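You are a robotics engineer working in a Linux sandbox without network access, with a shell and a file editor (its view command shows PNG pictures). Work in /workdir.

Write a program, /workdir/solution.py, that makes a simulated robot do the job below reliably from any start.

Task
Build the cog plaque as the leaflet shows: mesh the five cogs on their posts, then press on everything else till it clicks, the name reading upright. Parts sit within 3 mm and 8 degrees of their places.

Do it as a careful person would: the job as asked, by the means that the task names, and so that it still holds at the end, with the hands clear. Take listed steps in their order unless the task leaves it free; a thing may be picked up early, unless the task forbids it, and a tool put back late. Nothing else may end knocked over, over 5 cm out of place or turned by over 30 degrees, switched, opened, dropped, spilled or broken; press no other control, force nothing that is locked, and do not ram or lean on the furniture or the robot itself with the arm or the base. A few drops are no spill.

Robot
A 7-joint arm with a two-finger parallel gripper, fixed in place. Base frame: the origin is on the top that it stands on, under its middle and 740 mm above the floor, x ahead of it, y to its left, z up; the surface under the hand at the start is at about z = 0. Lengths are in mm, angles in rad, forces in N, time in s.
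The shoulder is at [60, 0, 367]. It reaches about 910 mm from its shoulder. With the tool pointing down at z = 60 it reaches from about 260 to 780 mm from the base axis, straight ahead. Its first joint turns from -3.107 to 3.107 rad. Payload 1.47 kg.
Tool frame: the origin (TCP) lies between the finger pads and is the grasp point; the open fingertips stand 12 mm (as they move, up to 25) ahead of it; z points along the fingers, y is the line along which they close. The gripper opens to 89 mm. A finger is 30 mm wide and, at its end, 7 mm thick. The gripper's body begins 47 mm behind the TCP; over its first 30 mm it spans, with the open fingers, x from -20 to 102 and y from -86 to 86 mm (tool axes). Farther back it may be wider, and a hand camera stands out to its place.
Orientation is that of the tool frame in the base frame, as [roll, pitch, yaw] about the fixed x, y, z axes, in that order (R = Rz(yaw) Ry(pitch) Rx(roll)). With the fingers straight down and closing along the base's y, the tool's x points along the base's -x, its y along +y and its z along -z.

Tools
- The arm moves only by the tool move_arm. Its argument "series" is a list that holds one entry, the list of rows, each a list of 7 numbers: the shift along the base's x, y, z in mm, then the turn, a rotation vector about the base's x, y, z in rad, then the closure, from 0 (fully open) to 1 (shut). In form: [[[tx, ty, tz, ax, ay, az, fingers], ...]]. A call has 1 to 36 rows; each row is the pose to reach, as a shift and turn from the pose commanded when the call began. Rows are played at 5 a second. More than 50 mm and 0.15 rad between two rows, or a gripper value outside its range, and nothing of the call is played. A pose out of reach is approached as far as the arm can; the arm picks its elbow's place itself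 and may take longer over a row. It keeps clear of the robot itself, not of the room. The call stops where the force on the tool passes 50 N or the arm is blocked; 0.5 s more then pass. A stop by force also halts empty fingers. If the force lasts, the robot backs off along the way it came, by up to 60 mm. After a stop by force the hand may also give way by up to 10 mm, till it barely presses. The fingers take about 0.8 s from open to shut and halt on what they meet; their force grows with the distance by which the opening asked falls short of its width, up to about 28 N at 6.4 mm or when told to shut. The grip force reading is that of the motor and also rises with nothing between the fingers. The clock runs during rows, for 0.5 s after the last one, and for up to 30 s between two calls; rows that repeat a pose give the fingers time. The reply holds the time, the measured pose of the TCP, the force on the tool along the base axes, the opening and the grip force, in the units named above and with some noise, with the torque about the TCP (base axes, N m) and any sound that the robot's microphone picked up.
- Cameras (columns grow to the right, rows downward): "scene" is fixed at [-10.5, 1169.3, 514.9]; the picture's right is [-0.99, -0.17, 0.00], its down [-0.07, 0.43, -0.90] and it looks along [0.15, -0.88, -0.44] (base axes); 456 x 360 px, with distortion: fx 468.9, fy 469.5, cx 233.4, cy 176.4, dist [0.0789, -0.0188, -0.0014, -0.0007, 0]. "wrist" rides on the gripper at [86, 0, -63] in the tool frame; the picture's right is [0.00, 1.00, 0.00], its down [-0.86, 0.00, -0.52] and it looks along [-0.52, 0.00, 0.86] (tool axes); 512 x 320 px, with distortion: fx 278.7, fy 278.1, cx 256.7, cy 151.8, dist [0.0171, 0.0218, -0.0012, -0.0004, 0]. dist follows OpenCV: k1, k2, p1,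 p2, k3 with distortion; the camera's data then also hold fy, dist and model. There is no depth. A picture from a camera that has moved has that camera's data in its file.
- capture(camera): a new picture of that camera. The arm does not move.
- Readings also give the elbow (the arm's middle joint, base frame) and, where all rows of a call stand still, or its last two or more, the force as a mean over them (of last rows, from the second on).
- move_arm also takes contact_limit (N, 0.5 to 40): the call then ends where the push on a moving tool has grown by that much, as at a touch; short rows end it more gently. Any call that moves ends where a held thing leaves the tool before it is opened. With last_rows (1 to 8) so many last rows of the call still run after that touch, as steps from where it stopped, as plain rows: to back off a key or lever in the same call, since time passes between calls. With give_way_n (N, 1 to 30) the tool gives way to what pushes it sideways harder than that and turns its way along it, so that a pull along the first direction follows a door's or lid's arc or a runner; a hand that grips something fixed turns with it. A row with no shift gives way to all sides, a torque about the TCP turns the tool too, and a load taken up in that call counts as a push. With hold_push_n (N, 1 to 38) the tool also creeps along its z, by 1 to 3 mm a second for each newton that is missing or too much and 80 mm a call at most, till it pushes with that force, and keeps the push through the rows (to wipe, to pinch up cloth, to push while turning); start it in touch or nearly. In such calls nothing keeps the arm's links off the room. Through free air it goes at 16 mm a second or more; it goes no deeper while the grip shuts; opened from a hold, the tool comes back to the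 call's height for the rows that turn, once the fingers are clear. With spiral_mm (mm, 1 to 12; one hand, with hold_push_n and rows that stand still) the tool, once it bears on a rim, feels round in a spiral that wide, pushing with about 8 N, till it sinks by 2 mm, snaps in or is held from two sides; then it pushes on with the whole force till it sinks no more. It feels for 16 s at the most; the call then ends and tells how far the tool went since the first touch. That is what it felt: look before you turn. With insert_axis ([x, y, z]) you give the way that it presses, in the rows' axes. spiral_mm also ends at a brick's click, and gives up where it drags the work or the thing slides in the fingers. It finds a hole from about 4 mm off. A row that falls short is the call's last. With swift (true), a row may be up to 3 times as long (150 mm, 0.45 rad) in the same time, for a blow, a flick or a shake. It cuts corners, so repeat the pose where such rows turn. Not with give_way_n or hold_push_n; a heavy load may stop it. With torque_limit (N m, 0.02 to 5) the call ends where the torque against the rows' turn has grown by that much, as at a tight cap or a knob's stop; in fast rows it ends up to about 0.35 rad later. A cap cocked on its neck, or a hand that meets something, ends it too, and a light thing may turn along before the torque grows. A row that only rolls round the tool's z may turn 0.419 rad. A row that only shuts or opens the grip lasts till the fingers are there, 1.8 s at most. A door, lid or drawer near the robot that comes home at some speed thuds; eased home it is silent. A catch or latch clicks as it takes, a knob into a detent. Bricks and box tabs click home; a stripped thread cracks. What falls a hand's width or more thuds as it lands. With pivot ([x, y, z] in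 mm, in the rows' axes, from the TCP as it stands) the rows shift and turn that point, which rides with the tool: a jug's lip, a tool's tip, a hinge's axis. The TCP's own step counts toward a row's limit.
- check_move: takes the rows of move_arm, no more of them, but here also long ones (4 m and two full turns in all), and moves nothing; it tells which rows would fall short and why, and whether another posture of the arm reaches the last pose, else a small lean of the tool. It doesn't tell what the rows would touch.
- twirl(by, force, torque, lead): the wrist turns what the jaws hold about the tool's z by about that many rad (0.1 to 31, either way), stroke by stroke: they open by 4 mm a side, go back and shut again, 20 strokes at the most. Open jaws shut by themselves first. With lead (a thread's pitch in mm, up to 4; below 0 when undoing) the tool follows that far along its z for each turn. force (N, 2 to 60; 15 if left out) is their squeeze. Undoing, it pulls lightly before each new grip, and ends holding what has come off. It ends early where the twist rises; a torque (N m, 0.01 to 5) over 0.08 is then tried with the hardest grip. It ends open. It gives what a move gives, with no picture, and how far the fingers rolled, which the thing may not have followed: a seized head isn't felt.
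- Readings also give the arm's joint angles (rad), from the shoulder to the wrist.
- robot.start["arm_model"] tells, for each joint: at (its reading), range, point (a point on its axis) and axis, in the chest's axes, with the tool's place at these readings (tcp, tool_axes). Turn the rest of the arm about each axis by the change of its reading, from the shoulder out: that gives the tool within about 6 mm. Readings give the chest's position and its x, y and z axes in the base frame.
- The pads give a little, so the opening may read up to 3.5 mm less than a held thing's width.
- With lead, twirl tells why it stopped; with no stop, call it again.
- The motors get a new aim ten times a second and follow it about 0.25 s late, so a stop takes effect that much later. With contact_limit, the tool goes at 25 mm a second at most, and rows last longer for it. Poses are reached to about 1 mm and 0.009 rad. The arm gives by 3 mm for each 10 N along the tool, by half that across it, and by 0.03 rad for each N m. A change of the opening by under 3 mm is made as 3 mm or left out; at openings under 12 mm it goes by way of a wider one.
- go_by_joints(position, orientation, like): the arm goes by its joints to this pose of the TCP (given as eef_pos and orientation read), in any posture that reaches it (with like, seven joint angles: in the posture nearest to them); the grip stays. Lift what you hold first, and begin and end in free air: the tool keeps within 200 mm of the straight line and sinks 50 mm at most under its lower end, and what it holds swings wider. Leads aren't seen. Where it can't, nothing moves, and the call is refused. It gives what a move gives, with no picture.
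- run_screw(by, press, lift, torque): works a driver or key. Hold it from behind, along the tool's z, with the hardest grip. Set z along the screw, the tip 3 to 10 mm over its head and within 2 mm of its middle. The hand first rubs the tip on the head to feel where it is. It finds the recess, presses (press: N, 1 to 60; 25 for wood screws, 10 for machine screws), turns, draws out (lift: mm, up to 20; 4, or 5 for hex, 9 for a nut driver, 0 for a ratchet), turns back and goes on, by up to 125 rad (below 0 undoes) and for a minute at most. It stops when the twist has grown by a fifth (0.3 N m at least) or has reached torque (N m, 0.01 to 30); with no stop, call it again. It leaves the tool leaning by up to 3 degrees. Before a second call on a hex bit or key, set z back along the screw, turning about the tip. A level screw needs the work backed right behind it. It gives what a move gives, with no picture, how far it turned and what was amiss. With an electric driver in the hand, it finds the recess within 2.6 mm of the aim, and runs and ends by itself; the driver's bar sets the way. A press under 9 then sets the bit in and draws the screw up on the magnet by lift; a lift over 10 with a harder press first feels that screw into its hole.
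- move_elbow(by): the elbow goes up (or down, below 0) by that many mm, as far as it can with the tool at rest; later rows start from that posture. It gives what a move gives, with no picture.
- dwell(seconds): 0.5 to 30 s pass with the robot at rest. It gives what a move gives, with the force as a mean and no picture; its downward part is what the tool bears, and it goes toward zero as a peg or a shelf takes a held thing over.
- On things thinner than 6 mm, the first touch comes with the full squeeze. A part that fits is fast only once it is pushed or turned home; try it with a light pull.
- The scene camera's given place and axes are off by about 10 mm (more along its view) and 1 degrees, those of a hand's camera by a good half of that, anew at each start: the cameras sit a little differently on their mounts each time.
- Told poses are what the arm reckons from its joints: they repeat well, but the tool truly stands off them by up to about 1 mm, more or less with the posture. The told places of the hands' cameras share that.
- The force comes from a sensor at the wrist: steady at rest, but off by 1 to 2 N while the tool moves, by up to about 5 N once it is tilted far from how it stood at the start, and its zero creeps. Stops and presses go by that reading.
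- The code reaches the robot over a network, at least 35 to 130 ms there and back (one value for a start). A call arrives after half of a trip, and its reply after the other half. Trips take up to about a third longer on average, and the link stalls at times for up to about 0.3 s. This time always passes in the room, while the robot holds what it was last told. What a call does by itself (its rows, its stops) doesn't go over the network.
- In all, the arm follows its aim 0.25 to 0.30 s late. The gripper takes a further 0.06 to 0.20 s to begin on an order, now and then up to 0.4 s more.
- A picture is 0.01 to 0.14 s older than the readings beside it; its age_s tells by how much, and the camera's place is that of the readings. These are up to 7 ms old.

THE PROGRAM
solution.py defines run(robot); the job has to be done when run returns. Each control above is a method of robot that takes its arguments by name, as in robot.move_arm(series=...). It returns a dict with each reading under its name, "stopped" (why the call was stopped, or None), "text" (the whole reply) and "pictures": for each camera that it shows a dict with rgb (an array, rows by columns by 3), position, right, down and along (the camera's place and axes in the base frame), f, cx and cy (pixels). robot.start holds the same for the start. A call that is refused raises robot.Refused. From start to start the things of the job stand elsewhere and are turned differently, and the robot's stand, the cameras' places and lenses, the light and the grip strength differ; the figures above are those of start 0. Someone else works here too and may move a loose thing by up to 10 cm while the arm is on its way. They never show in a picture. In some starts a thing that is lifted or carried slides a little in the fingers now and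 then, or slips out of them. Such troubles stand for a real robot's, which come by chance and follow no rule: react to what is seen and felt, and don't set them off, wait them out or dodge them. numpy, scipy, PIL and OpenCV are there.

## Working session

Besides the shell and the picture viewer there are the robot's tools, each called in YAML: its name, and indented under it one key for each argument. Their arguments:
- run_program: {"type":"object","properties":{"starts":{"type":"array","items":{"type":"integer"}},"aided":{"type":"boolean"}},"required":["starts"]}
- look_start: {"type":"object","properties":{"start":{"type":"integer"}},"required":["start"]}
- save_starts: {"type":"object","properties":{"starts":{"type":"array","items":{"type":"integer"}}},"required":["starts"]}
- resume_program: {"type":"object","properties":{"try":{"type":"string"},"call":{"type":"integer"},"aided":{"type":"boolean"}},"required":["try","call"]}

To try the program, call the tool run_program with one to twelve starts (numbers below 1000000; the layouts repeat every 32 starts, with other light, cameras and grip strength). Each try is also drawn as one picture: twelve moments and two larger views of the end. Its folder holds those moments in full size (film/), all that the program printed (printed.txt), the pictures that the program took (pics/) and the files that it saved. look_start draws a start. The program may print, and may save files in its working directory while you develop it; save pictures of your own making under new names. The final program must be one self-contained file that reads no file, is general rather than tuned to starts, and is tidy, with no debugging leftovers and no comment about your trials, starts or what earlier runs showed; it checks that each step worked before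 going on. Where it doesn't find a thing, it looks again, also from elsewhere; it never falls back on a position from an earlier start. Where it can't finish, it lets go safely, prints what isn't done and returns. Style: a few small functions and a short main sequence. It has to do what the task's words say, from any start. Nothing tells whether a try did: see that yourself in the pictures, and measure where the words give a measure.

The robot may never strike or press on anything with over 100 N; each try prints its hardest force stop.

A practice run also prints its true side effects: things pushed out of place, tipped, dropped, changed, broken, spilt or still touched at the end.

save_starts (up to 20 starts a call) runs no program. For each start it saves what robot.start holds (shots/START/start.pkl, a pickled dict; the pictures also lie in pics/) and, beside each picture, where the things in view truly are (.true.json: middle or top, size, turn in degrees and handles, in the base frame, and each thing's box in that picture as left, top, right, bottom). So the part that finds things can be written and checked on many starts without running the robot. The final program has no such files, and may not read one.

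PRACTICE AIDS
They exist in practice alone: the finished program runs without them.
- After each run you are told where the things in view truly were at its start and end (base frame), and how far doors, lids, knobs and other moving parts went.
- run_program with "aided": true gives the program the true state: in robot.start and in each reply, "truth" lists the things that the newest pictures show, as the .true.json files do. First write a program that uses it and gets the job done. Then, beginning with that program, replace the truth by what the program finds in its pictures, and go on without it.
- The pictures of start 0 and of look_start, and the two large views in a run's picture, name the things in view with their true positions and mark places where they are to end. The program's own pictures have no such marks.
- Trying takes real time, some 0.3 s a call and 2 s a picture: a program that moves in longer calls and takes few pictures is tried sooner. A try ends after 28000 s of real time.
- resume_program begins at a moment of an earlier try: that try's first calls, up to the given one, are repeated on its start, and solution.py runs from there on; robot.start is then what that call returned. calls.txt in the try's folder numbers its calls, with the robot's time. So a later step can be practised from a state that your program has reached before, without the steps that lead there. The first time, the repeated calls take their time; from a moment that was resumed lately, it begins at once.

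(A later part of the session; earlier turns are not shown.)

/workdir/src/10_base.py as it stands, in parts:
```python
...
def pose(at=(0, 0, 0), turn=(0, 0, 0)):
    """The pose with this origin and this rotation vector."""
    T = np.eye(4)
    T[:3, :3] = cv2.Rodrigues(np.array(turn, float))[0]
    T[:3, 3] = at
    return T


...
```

```bash
cd /workdir; cat > dev/pr.sh <<'E'
#!/bin/sh
sed -e "s/stopped in row [0-9]*: the force on the tool changed by as much as was asked; the commanded pose now lies on the row's line, as far along as the tool got/TOUCH/g" -e "s/stopped in row [0-9]*: it sank and bears again, or is held from two sides; the commanded pose is now the measured one/SANK/g" -e "s/; the commanded pose[^'\"]*//g" -e "s/the tool went since the first touch/went/" -e 's/  */ /g' -e 's/\(\.[0-9][0-9]\)[0-9]*/\1/g' "$@"
E
sh dev/pr.sh runs/011_start0/printed.txt | cut -c1-210 | head -120
```

```text
bearings 36.4 [ 0.91 -5.8 -2.86 0.47 -0.11 -0.82] [279.91 275.15 19.44 0. 0. -89.88]
survey 60.9 []
== brass cog 60.9
 at [349.34 475.27 13.97] [ 0. -0. 1.] -89.90 18 grip 0.0 [ 0. -0. 32.68] 28 True 0.9
down short 0.5 t 110.6 [348.4 476.1 38.6] F [-0.5 -0.1 0.4] gap 27.9 0.0 
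shut t 111.9 [348.4 476.2 38.6] F [-0.51 -0.01 0.36] gap 14.9 28.3 
 in hand 21 0.55 [-0.56 0.64 -0.27 -0.19 0.18 -0.08] [ 1.13 -0.8 33.41 176.6 34.16 0.16]
 plaque [ 0.16 -0.39 0.07 0. 0. -0.01]
over 27.1 t 117.6 [286.9 343.5 84.9] F [-0.2 -0.1 -0.7] gap 14.9 28.1 
pushed -1.3 SANK [ 0.65 -1.02 -1.35 -0.02 0.01 0.09] t 122.6 [286. 342.8 56.5] F [-0.16 -0.43 1.56] gap 14.9 27.9 ['went: [-0.2, -0.5, -22.9]', 'SANK']
 after 22 0.58 [ 1.17 -0.36 0.44 -0.24 0.59 0.1 ]
== steel cog 127.5
 at [274.06 560.16 13.94] [-0. 0. 1.] 5.06 23 grip 0.0 [ 0. 0. 32.68] 28 True 0.9
down short 0.3 t 144.0 [274.7 560.4 38.4] F [ 0.2 -0.2 0.4] gap 28.5 0.1 
shut t 145.2 [274.7 560.4 38.3] F [0.02 0.09 0.51] gap 16.1 27.8 
 in hand 26 0.37 [ 1.08 -0.02 -1.36 1.72 0.5 -0.67] [ -0.48 1.04 34.2 -108.94 -141.87 1.24]
 plaque [ 0.02 -0.34 0.21 0. 0. 0.01]
over 27.4 t 151.3 [312.8 301.2 86. ] F [ 0.1 -0.1 0.1] gap 16.1 27.9 
pushed -1.9 SANK [-0.04 -2.19 -1.93 0.24 0.21 -0.03] t 158.0 [311. 299.9 56.7] F [-0.45 -0.25 2.8 ] gap 16.1 27.8 ['went: [-0.9, -0.9, -23.1]', 'SANK']
 after 27 0.41 [ 0.77 0.3 0.63 0.02 -0.15 145.74]
== copper cog 163.8
 at [334.1 631.61 15.21] [-0.01 0.01 1. ] 7.31 28 grip 0.0 [ 0. 0. 32.68] 28 True 0.9
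down short -0.5 t 179.2 [333.5 632.3 38.9] F [-0.1 0.5 0. ] gap 27.9 0.0 
shut t 180.5 [333.2 632.3 38.9] F [0.23 0.54 0.29] gap 16.1 28.2 
 in hand 31 0.54 [ 0.75 0.81 -1.35 0.51 0.36 -0.09] [ 0.07 1.03 33.5 -95.46 -151.85 0.42]
 plaque [-0.08 -0.27 -0.02 0. 0. 0.03]
over 27.0 t 186.8 [283.9 269.5 84.9] F [ 0.4 -0.1 0. ] gap 16.1 27.2 
pushed -0.7 SANK [-0.9 0.1 -0.74 0.61 0.31 -0.03] t 196.4 [283.5 269.6 57.2] F [-0.21 0.38 3.39] gap 16.1 28.3 ['went: [-0.6, -0.7, 0.0]', 'SANK']
 after 32 0.58 [ -0.19 0.72 1.6 0.15 0.03 -42.55]
== teal cog 202.2
 at [257.11 465.21 13.95] [ 0. -0. 1.] 9.29 33 grip 0.0 [-0. -0. 32.68] 28 True 0.9
down short 0.4 t 218.1 [256.7 465.6 38.6] F [0.1 0.6 0.5] gap 27.9 0.0 
shut t 219.3 [256.9 465.5 38.6] F [0.04 0.51 0.83] gap 14.9 28.2 
 in hand 36 0.61 [-0.69 2.04 -2.16 -0.33 -0.6 5.97] [ -1.19 -0.88 35.25 160.73 -80.49 -1.62]
 plaque [ 0.01 -0.33 -0.37 0. 0. -0.03]
over 26.0 t 225.1 [312.4 231. 85.7] F [0. 0. 0.3] gap 14.9 28.1 
pushed -2.9 SANK [-2.29 1.26 -2.86 0.4 0.24 0.1 ] t 232.4 [310.1 232.2 56.8] F [-0.03 0.42 3.04] gap 14.9 27.7 ['went: [-3.1, 0.6, -24.5]', 'SANK']
 after 37 0.5 [ 0.16 0.95 1.82 0.77 0.47 -119.78]
== iron cog 237.8
 at [232.39 639.96 13.84] [-0.01 0.01 1. ] 8.25 48 grip 0.0 [ 0. 0. 32.68] 28 True 0.9
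down short 0.9 t 302.7 [231.8 640.7 38.9] F [-0.2 0.3 0.9] gap 27.9 0.1 
shut t 304.0 [231.8 640.7 38.9] F [-0.31 0.27 0.76] gap 15.2 28.7 
 in hand 51 0.37 [ 0.74 1.81 -0.9 0.55 0.36 -0.42] [ 0.36 1.72 34.46 -76.12 -162.57 0.48]
 plaque None
over 26.7 t 311.1 [288.2 199. 85.6] F [ 0. -0.1 0.2] gap 15.2 28.0 
pushed -2.1 SANK [ 0.14 -0.19 -2.1 0.36 0.48 0.48] t 320.3 [287.7 197.9 56.8] F [-0.88 -0.48 3.47] gap 14.9 28.6 ['went: [-0.1, -0.5, -0.1]', 'SANK']
 after 52 0.42 [ -0.29 -0.23 -0.26 -0.59 -0.47 -27.88]
== crank knob 327.6
 at [342.37 26.44 12. ] [ 0.6 -0.8 -0. ] 36.79 64 grip 84.0 [-34.84 -0. 23.78] 25 True 0.2
down short 0.1 t 401.1 [354.1 10.7 32.1] F [-0.3 0.1 1.1] gap 25.1 0.1 ["TOUCH"]
shut t 402.4 [354.1 10.7 32.1] F [-0.11 0.19 0.93] gap 12.1 28.0 
 in hand 67 0.23 [-1.15 0.5 -1.04 -0.08 -0.55 -0.01] [ -35.9 -0.47 22.89 -133.63 1.93 -119.05]
 plaque [ 0.06 -0.01 -0.42 0. 0. -0.04]
over 10.3 t 411.8 [282. 337.7 77.8] F [ 0. -1.4 1. ] gap 12.1 28.1 
pushed 1.0 SANK [ 3.5 3.7 0.03 -0.04 -0.68 -0.32] t 423.1 [286.6 336.2 68.3] F [-0.26 -0.99 5.12] gap 12.1 28.1 ['went: [4.8, -1.6, -8.1]', 'SANK']
touch -2.1 t 434.9 [289.3 319.1 89.1] F [-0.2 -0.1 2.9] gap 0.0 22.2 
press -2.4 t 436.2 [289.6 319.6 88.8] F [-0.57 -0.74 6.69] gap 0.0 21.7 
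press -2.5 t 437.5 [289.8 320.1 88.7] F [-1.13 -1.73 12.81] gap 0.0 22.0 
press -2.5 t 438.8 [291. 321.7 88.7] F [-2.17 -2.72 21.25] gap 0.0 22.3 
press -2.3 t 440.1 [293.2 324.2 88.9] F [-2.52 -3.29 29.77] gap 0.0 22.1 
 after 68 0.28 [ 0.88 -0.86 0.32 -1.19 -0.76 20.14]
== rose cap 443.9
 at [405.66 184.39 14.7 ] [-0.04 -0.05 1. ] 3.99 69 grip 0.0 [-5. 0. 29.02] 35 True 1.2
down short 0.2 t 462.8 [401.6 180.7 34. ] F [-0.3 0.2 0.8] gap 34.7 0.1 
shut t 464.1 [401.6 180.7 33.9] F [-0.3 0.13 0.82] gap 21.7 28.2 
 in hand 72 0.35 [ 0.9 1.58 -2.45 0.54 -0.61 0.03] [ -6.52 0.8 31.57 -52.85 171.27 -0.54]
 plaque [-0.07 -0.04 0.09 0. 0. 0.02]
over 9.6 t 472.2 [290.6 348.5 82.7] F [0.4 0. 0.5] gap 21.7 27.9 
pushed -2.4 SANK [ 2.91 2.1 -2.41 0.16 0.21 0.09] t 479.5 [288.6 345.2 70.7] F [ 0.36 -0.17 4.54] gap 20.8 27.8 ['went: [-2.0, -3.1, -5.9]', 'SANK']
pushed -4.2 t 480.8 [288.8 345.1 68.9] F [-1.98 -2.63 9.94] gap 20.8 27.4 ['heard: snap']
touch -1.1 t 488.5 [288.4 342.8 84.1] F [-0.3 -0.3 0.7] gap 0.0 22.7 ["TOUCH"]
press -1.4 t 489.8 [288.5 342.9 83.8] F [-1.93 -2.85 8.3 ] gap 0.0 21.9 
press -1.5 t 491.0 [288.7 343. 83.7] F [-3.16 -4.71 13.91] gap 0.0 21.6 
press -1.6 t 492.3 [288.9 343.1 83.6] F [-4.82 -7.23 21.37] gap 0.0 21.7 
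press -1.7 t 493.6 [289.1 343.1 83.5] F [-6.26 -9.36 30.96] gap 0.0 22.1 
 after 73 0.64 [ 0.37 0.3 0.67 0.17 -1.57 -58.63]
== pearl pin 497.5
 at [ 446.79 -165.31 6.94] [-0.99 0.11 -0.02] 59.37 74 grip 78.0 [-24.47 0. 25.85] 27 True 0.2
down short 0.4 t 516.5 [ 429.3 -162.3 27.4] F [-0.4 -0.1 1.3] gap 26.7 0.1 ["TOUCH"]
shut t 517.8 [ 428.1 -162.6 27.2] F [-0.19 0.53 1.32] gap 14.9 27.7 
 in hand 77 0.54 [ 2.04 0.4 -0.48 0.16 -2.96 0.11] [-24.49 -0.32 28.39 141.7 2.66 108.92]
 plaque None
over 10.5 t 529.0 [190.2 400.4 53. ] F [-0.3 -0.9 1.2] gap 14.9 27.8 
pushed 7.3 None [-5.98 -1.25 3.33 -0.04 -0.14 -0.22] t 546.6 [185. 402.6 49.7] F [-0.19 -1.39 5.79] gap 14.9 27.9 ['went: [-5.4, 2.1, 0.1]']
touch 5.7 t 558.0 [209.6 390.8 65.9] F [-0.1 -0.1 1.6] gap 0.0 22.8 ["TOUCH"]
press 5.5 t 559.3 [210.5 392.5 65.7] F [ 0.58 -0.5 5.74] gap 0.0 22.6 
press 4.6 t 560.5 [212.4 393.9 64.8] F [ 1.85 -1.11 12.06] gap 0.0 23.1 
press 0.8 t 561.8 [217.9 393.9 61. ] F [ 6.93 -1.95 16.84] gap 0.0 22.3 
press -16.4 t 563.1 [209.5 390. 43.8] F [-2. -5.98 14.17] gap 0.0 22.1 
 after 78 0.18 [-0.09 -0.91 0.15 -0.15 -0.26 59.74]
== pearl pin 567.3
 at [ 405.69 -122.58 6.99] [-0.63 0.78 -0.02] 28.69 79 grip 120.99 [-19.93 0. 12.63] 27 False 0.6
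down short 0.7 t 587.9 [ 405.8 -124.3 28.7] F [-0.2 0.1 1.4] gap 26.7 0.1 ["TOUCH"]
shut t 589.2 [ 406. -124.5 28.8] F [ 0.14 -0.13 1.31] gap 14.9 27.9 
 in hand 82 0.58 [ 2.72 -1.43 0.16 -0.03 0.12 -0.07] [-21.08 1.69 15.8 85.85 4.18 152.54]
 at [290.8 22.84 10.34] [-0.4 -0.51 -0.76] 58.66 83 grip 154.66 [-14.46 0. 13.68] 27 False 0.9
down short 0.4 t 630.3 [287.2 25.7 36.3] F [-0.8 0. 1.3] gap 26.7 0.1 ["TOUCH"]
shut t 631.6 [287.4 25.8 36.5] F [-0.41 -0.09 1.19] gap 17.1 27.7 
TROUBLE the pearl pin is not held well
== dial 634.1
 at [316.19 114.33 10.45] [0. 0. 1.] -0.50 86 grip 0.0 [ 0. 0. 27.] 46 True 0.9
down short -0.6 t 657.0 [315.8 114.9 31.8] F [-0.2 0.1 0.9] gap 45.6 0.0 
shut t 658.4 [316.4 114.9 33.1] F [-1.04 -0.42 2.9 ] gap 33.5 27.5 
 in hand 89 0.51 [ 0.27 -0.5 -0.16 -4.06 0.86 0.17] [ -0.73 0.37 27.85 138.53 110.55 5.09]
 plaque None
over 9.0 t 665.7 [227.5 211. 56.3] F [-0.3 0.3 0.9] gap 33.5 28.2 
pushed 8.8 None [-4.37 2.88 8.83 0.19 0.11 -0.7 ] t 682.8 [229.6 215.8 56.1] F [-1.23 -0.15 5.35] gap 33.5 27.5 ['went: [1.9, 4.6, -0.1]']
pushed 8.5 t 684.0 [229.6 215.8 55.8] F [-5.35 0.95 11.05] gap 33.5 28.0 
pushed 8.1 t 685.3 [229.5 216. 55.4] F [-6.67 -0.18 18.34] gap 33.5 27.8 
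touch 11.3 t 694.2 [227.9 211.5 65.5] F [-0.3 0.4 0. ] gap 0.0 19.6 ["TOUCH"]
press 9.3 t 695.5 [229.9 211.6 63.5] F [ 0.7 -1.6 6.26] gap 0.0 21.6 
press 8.4 t 696.8 [230.9 212.2 62.6] F [ 1.85 -3.56 12.46] gap 0.0 22.0 
press 8.0 t 698.1 [230.9 212.7 62.2] F [ 0.58 -4.57 20.46] gap 0.0 22.4 
press 7.8 t 699.4 [230.9 213.3 62. ] F [-0.98 -6.4 30.34] gap 0.0 21.5 
 after 90 0.13 [ 1.01 0.9 0.31 -0.16 0.02 -0.85]
== name plate 705.4
 at [219.96 75.33 10.48] [-0. 0. 1.] -89.99 91 grip -14.99 [13.55 0. 28.3 ] 36 True 0.3
down short 1.0 t 733.1 [220.3 69.8 37.2] F [-0.6 -0.1 -0.1] gap 36.3 0.0 
shut t 734.6 [220.2 69.7 37.1] F [-0.53 -0.12 -0.19] gap 23.9 27.6 
 in hand 94 0.79 [ 0.48 0.8 0.05 -0.26 -0.23 -0.63] [ 13.03 0.8 29.23 0.85 -165.06 -0.49]
```

View /workdir/runs/011_start0/film.png

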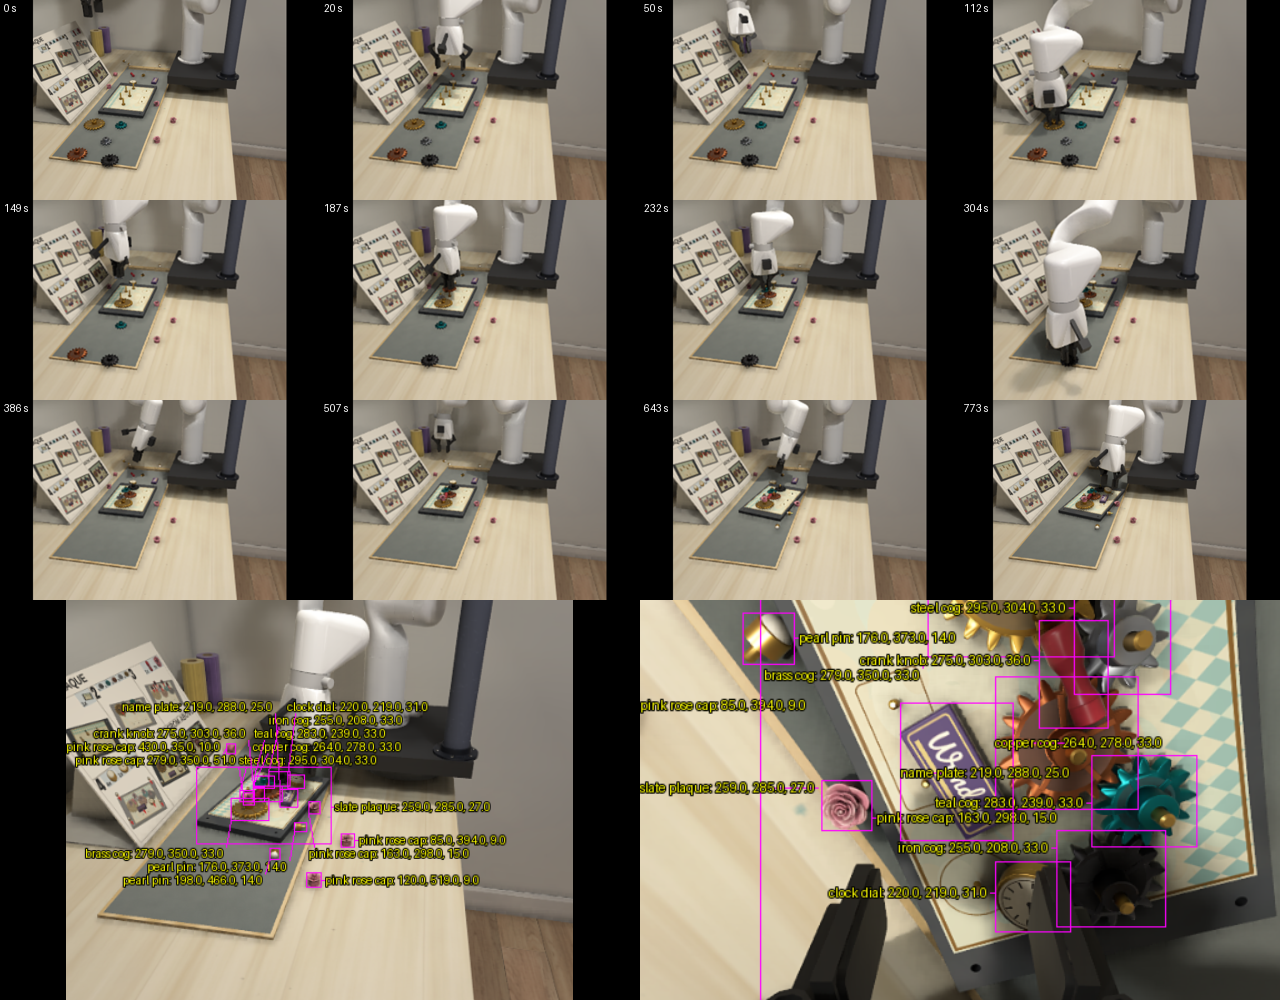

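```bash
cd /workdir && ls && wc -l src/*.py dev/*.py && cat src/10_base.py src/20_camera.py src/30_plaque.py
```

```text
dev
pics
runs
shots
solution.py
src
start0
t1.py
t2.py
t3.py
    70 src/10_base.py
    65 src/20_camera.py
   143 src/30_plaque.py
    91 src/40_room.py
   132 src/45_parts.py
   146 src/47_fit.py
   152 src/50_arm.py
   148 src/60_cell.py
    81 src/70_find.py
    93 src/72_locate.py
   127 src/75_plan.py
   132 src/80_act.py
    28 dev/a1.py
    11 dev/a2.py
    22 dev/a3.py
    21 dev/a4.py
    11 dev/a5.py
    16 dev/a6.py
    21 dev/a7.py
    12 dev/a8.py
    17 dev/b1.py
    21 dev/b2.py
    18 dev/b3.py
    16 dev/b4.py
     9 dev/b5.py
    22 dev/b6.py
    20 dev/b7.py
     9 dev/b8.py
    13 dev/b9.py
    31 dev/cam0.py
    25 dev/devtail.py
    22 dev/e1.py
    27 dev/e2.py
    17 dev/e3.py
    37 dev/e4.py
    25 dev/e5.py
    27 dev/e6.py
    41 dev/e7.py
    66 dev/explib.py
    50 dev/load.py
    15 dev/mont.py
    14 dev/truth.py
  2064 total
"""Build the cog plaque: five meshed cogs, crank knob, rose caps, pearl pins, dial and name plate.

Lengths are in mm. A pose is a 4x4 matrix. The plaque's frame has its origin in the middle of its
face, x to the reader's right and y towards the leaflet. A part's frame has its origin in the middle
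of its foot and z along its axis.
"""
from dataclasses import dataclass

import cv2
import numpy as np
from scipy import ndimage
from scipy.optimize import least_squares
from scipy.spatial.transform import Rotation

X, Y, Z = np.eye(3)
rad = np.radians


class Trouble(Exception):
    """A step did not work out."""


# ---------------------------------------------------------------- poses

def pose(at=(0, 0, 0), turn=(0, 0, 0)):
    """The pose with this origin and this rotation vector."""
    T = np.eye(4)
    T[:3, :3] = cv2.Rodrigues(np.array(turn, float))[0]
    T[:3, 3] = at
    return T


def inv(T):
    return np.linalg.inv(T)


def apply(T, points):
    return np.asarray(points, float) @ T[:3, :3].T + T[:3, 3]


def turn_of(T):
    return Rotation.from_matrix(T[..., :3, :3]).as_rotvec()


def yaw_of(T):
    return np.arctan2(T[1, 0], T[0, 0])


def shifted(T, by):
    """The pose moved along the base's axes."""
    return pose(by) @ T


def heading(angle):
    angle = np.asarray(angle, float)
    return np.stack([np.cos(angle), np.sin(angle), 0 * angle], -1)


def unit(v):
    return v / np.maximum(np.linalg.norm(v, axis=-1, keepdims=True), 1e-9)


def wrap(angle, period=2 * np.pi):
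    return (angle + period / 2) % period - period / 2


def hand_pose(at, yaw, tilt=0.0):
    """Fingers down, the camera's side facing yaw; a tilt above 0 raises the camera's side."""
    return pose(at, Z * yaw) @ np.diag([1.0, -1, -1, 1]) @ pose(turn=Y * tilt)


# ---------------------------------------------------------------- pictures

class Shot:
    """One picture and the camera that took it. mount is the correction of the camera's told pose."""

    def __init__(self, picture, mount=np.eye(4)):
        self.rgb = np.asarray(picture["rgb"]).astype(np.float32)
        axes = np.array([picture["right"], picture["down"], picture["along"]], float).T
        self.told = pose(picture["position"], Rotation.from_matrix(axes).as_rotvec())
        self.focal = np.array([picture["f"], picture.get("fy", picture["f"])])
        self.middle = np.array([picture["cx"], picture["cy"]])
        self.dist = np.array(picture.get("dist", np.zeros(5)), float)
        self.size = np.array(self.rgb.shape[1::-1])
        self.hidden, self.layers = np.zeros(self.rgb.shape[:2], np.uint8), {}
        self.remount(mount)

    def remount(self, mount):
        self.pose = self.told @ mount
        self.eye = self.pose[:3, 3]

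    def project(self, points):
        c = (np.asarray(points, float) - self.eye) @ self.pose[:3, :3]
        depth = np.maximum(c[..., 2], 1.0)
        x, y = np.clip(c[..., 0] / depth, -2, 2), np.clip(c[..., 1] / depth, -2, 2)
        k1, k2, p1, p2, k3 = self.dist
        r = x * x + y * y
        bounded = np.minimum(r, 1.5)
        gain = 1 + bounded * (k1 + bounded * (k2 + bounded * k3))
        return np.stack([x * gain + 2 * p1 * x * y + p2 * (r + 2 * x * x),
                         y * gain + 2 * p2 * x * y + p1 * (r + 2 * y * y)], -1) * self.focal + self.middle

    def sees(self, pixels, border=2):
        inside = ((pixels >= border) & (pixels <= self.size - 1 - border)).all(-1)
        at = np.clip(np.round(pixels), 0, self.size - 1).astype(int)
        return inside & (self.hidden[at[..., 1], at[..., 0]] == 0)

    def flatten(self, plane, half, step):
        """The picture as a map of a pose's xy plane (rows along y), and where that map is valid."""
        xs, ys = (np.arange(-round(h / step), round(h / step) + 1) * step for h in half)
        pixels = self.project(apply(plane, np.stack(np.broadcast_arrays(xs, ys[:, None], 0.0), -1)))
        return sample(self.rgb, pixels), self.sees(pixels)

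    def grain(self, point):
        """The size of a pixel at this point."""
        return np.linalg.norm(point - self.eye) / self.focal[0]


def sample(image, pixels):
    return cv2.remap(image, pixels.astype(np.float32), None, cv2.INTER_LINEAR, borderMode=cv2.BORDER_REPLICATE)


def blur(image, sigma):
    return cv2.GaussianBlur(image, (0, 0), sigma)


def peak(score):
    """The highest value of a map and its column and row, to a fraction of a cell."""
    _, best, _, (u, v) = cv2.minMaxLoc(score)
    at = np.array([u, v], float)
    if 0 < u < score.shape[1] - 1 and 0 < v < score.shape[0] - 1:
        for k, (low, high) in enumerate([score[v, [u - 1, u + 1]], score[[v - 1, v + 1], u]]):
            at[k] += 0.5 * (high - low) / max(2 * best - low - high, 1e-9)
    return best, at


# ---------------------------------------------------------------- the plaque

PLAQUE_HALF = (130, 85)
PLAQUE_TOP = 20.0
PAPER = np.array([1.03, 1, 0.84])
HOLES = [(-116, -70), (-116, 70), (116, 70), (116, -70)]
DIAL_AT, NAME_AT = (64.2, -52), (-14, -56)
MARKS = ([(x, y, 9) for x, y in HOLES] + [(x, y, 11) for x in (-97, 97) for y in (-72, 72)]
         + [(x, 66, 14) for x in (-66, -30, 6, 42, 72)] + [(*DIAL_AT, 22)]
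         + [(x, y, 8) for x in (-41, 13) for y in (-45, -69)])


def draw_plaque(step=0.125, half=(160, 115)):
    """The red channel of the bare plaque on its mat, seen from above."""
    x = np.arange(-half[0], half[0] + step / 2, step, dtype=np.float32)[None, :]
    y = np.arange(-half[1], half[1] + step / 2, step, dtype=np.float32)[:, None]
    face = np.where((abs(x) < PLAQUE_HALF[0]) & (abs(y) < PLAQUE_HALF[1]), 72, 100).astype(np.float32)
    face[(abs(x) < 102.5) & (abs(y) < 78.5)] = 220
    frame = np.maximum(abs(x) - 100.05, abs(y) - 76.05)
    face[(abs(wrap(x, 12)) / 5.6 + abs(wrap(y - 55, 16)) / 8 < 1) & (y > 47) & (frame < 0)] = 150
    face[abs(frame) < 0.75] = 120
    u, v = abs(x - NAME_AT[0]) - 27, abs(y - NAME_AT[1]) - 11
    face[abs(np.hypot(np.maximum(u, 0), np.maximum(v, 0)) - 2.9) < 0.3] = 130
    face[abs(np.hypot(x - DIAL_AT[0], y - DIAL_AT[1]) - 18.8) < 0.3] = 130
    face[np.hypot(abs(x) - HOLES[2][0], abs(y) - HOLES[2][1]) < 2.75] = 15
    return blur(face, 1.5)[::4, ::4]


FACE, FACE_STEP = draw_plaque(), 0.5


def detail(red, sigma):
    """An image without its slow changes of light."""
    level = np.log(red + 25)
    return blur(level, sigma / 4) - blur(level, sigma)


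def find_plaque(shot, around, half, step, yaws=rad(np.arange(0, 360, 3))):
    """The pose at which the plaque fits a picture best, and how well, from -1 to 1."""
    plane = pose(around)
    rgb, valid = shot.flatten(plane, (half, half), step)
    level = np.log(rgb[..., 0] + 25)
    seen = np.where(valid, level, np.median(level)) + np.random.default_rng(0).normal(0, 0.05, level.shape)
    model = blur(np.log(FACE + 25), 0.6 * step / FACE_STEP)
    n = round(170 / step)
    cells = np.stack(np.broadcast_arrays(np.arange(-n, n + 1), np.arange(-n, n + 1)[:, None], 0), -1)
    best = (-1, None)
    for yaw in yaws:
        local = apply(pose(turn=-Z * yaw), cells * step)[..., :2]
        pattern = sample(model, local / FACE_STEP + np.array(FACE.shape[::-1]) // 2)
        inside = (abs(local) < np.add(PLAQUE_HALF, 12)).all(-1)
        pattern = (pattern - pattern[inside].mean()) * inside
        window = inside.astype(np.float32)
        match, total, power = (cv2.matchTemplate(image.astype(np.float32), kernel, cv2.TM_CCORR)
                               for image, kernel in ((seen, pattern), (seen - 5, window), ((seen - 5) ** 2, window)))
        spread = np.sqrt(np.maximum(power - total ** 2 / window.sum(), 1) * (pattern ** 2).sum())
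        score, at = peak((match / spread).astype(np.float32))
        if score > best[0]:
            best = (score, plane @ pose([*((at + n - round(half / step)) * step), 0], Z * yaw))
    return best[1], best[0]


def find_marks(shot, plaque, reach):
    """The printed marks and holes that a picture shows: their places on the plaque and their pixels."""
    middle = np.array(FACE.shape[::-1]) // 2
    rgb, valid = shot.flatten(plaque, middle * FACE_STEP, FACE_STEP)
    seen = detail(rgb[..., 0], 5)
    places, pixels = [], []
    for x, y, half in MARKS:
        u, v = middle + np.round(np.array([x, y]) / FACE_STEP).astype(int)
        n, m = round(half / FACE_STEP), round((half + reach) / FACE_STEP)
        if not valid[v - n - 4:v + n + 5, u - n - 4:u + n + 5].all():
            continue
        place = np.array([*((np.array([u, v]) - middle) * FACE_STEP), 0])
        soft = 0.7 * shot.grain(apply(plaque, place)) / FACE_STEP
        pattern = detail(blur(FACE[v - n - 16:v + n + 17, u - n - 16:u + n + 17], soft), 5)[16:-16, 16:-16]
        score, at = peak(cv2.matchTemplate(seen[v - m:v + m + 1, u - m:u + m + 1], pattern, cv2.TM_CCOEFF_NORMED))
        if score > 0.68 and abs(at - (m - n)).max() < m - n:
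            places.append(place)
            pixels.append(shot.project(apply(plaque, place + [*((at - (m - n)) * FACE_STEP), 0])))
    return np.reshape(places, (-1, 3)), np.reshape(pixels, (-1, 2))


def fit_plaque(shot, plaque, reaches=(4, 2)):
    """The plaque's pose as this picture shows it, or None if too few of its marks agree."""
    for reach in reaches:
        places, pixels = find_marks(shot, plaque, reach)
        if len(places) < 3:
            return None

        def moved(v):
            return plaque @ pose(v[:3], Z * v[3] / 100)

        fit = least_squares(lambda v: np.r_[(shot.project(apply(moved(v), places)) - pixels).ravel(), v[2:] * 0.15],
                            np.zeros(4), loss="cauchy", f_scale=0.5)
        plaque = moved(fit.x)
    agreeing = np.linalg.norm(fit.fun[:-2].reshape(-1, 2), axis=1) < 1.2
    return plaque if agreeing.sum() >= max(3, 0.6 * len(agreeing)) else None


def refind_plaque(shot, plaque):
    """The plaque's pose, where it may be a few centimetres and degrees off the given one; None if it is not seen."""
    yaws = yaw_of(plaque) + rad(np.arange(-4, 5, 2))
    tries = [find_plaque(shot, plaque[:3, 3] + Z * up, 210, 1.5, yaws) for up in (-14, -7, 0, 7, 14)]
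    return fit_plaque(shot, max(tries, key=lambda found: found[1])[0], (5, 4, 2))


def adjust(shots, marks, plaque):
    """The camera's mount and the plaque's pose that agree best with the marks found in some pictures."""
    def unpack(v):
        return pose(v[:3], v[3:6] / 100), plaque @ pose(v[6:9], Z * v[9] / 100)

    def misfit(v):
        mount, where = unpack(v)
        for shot in shots:
            shot.remount(mount)
        errors = [(shot.project(apply(where, places)) - pixels).ravel() for shot, (places, pixels) in zip(shots, marks)]
        return np.concatenate(errors + [v[:3] * 0.04, v[3:6] * 0.3, [(where[2, 3] - PLAQUE_TOP) * 0.3]])

    first = least_squares(misfit, np.zeros(10), loss="soft_l1")
    best = least_squares(misfit, first.x, loss="cauchy", f_scale=0.7).x
    misfit(best)
    return unpack(best)


def calibrate(shots, plaque):
    """The hand camera's mount and the plaque's pose, from pictures of the plaque taken from several sides."""
    mount, used, marks = np.eye(4), [], []
    for shot in shots:
        shot.remount(mount)
        seen = refind_plaque(shot, plaque)
        if seen is not None:
            used, marks = used + [shot], marks + [find_marks(shot, seen, 3)]
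            mount, plaque = adjust(used, marks, plaque)
    for reach in (4, 2):
        for shot in shots:
            shot.remount(mount)
        marks = [find_marks(shot, plaque, reach) for shot in shots]
        if sum(len(places) >= 6 for places, _ in marks) < len(shots) - 2:
            raise Trouble("the plaque's print is not seen well enough")
        mount, plaque = adjust(shots, marks, plaque)
    return mount, plaque
```

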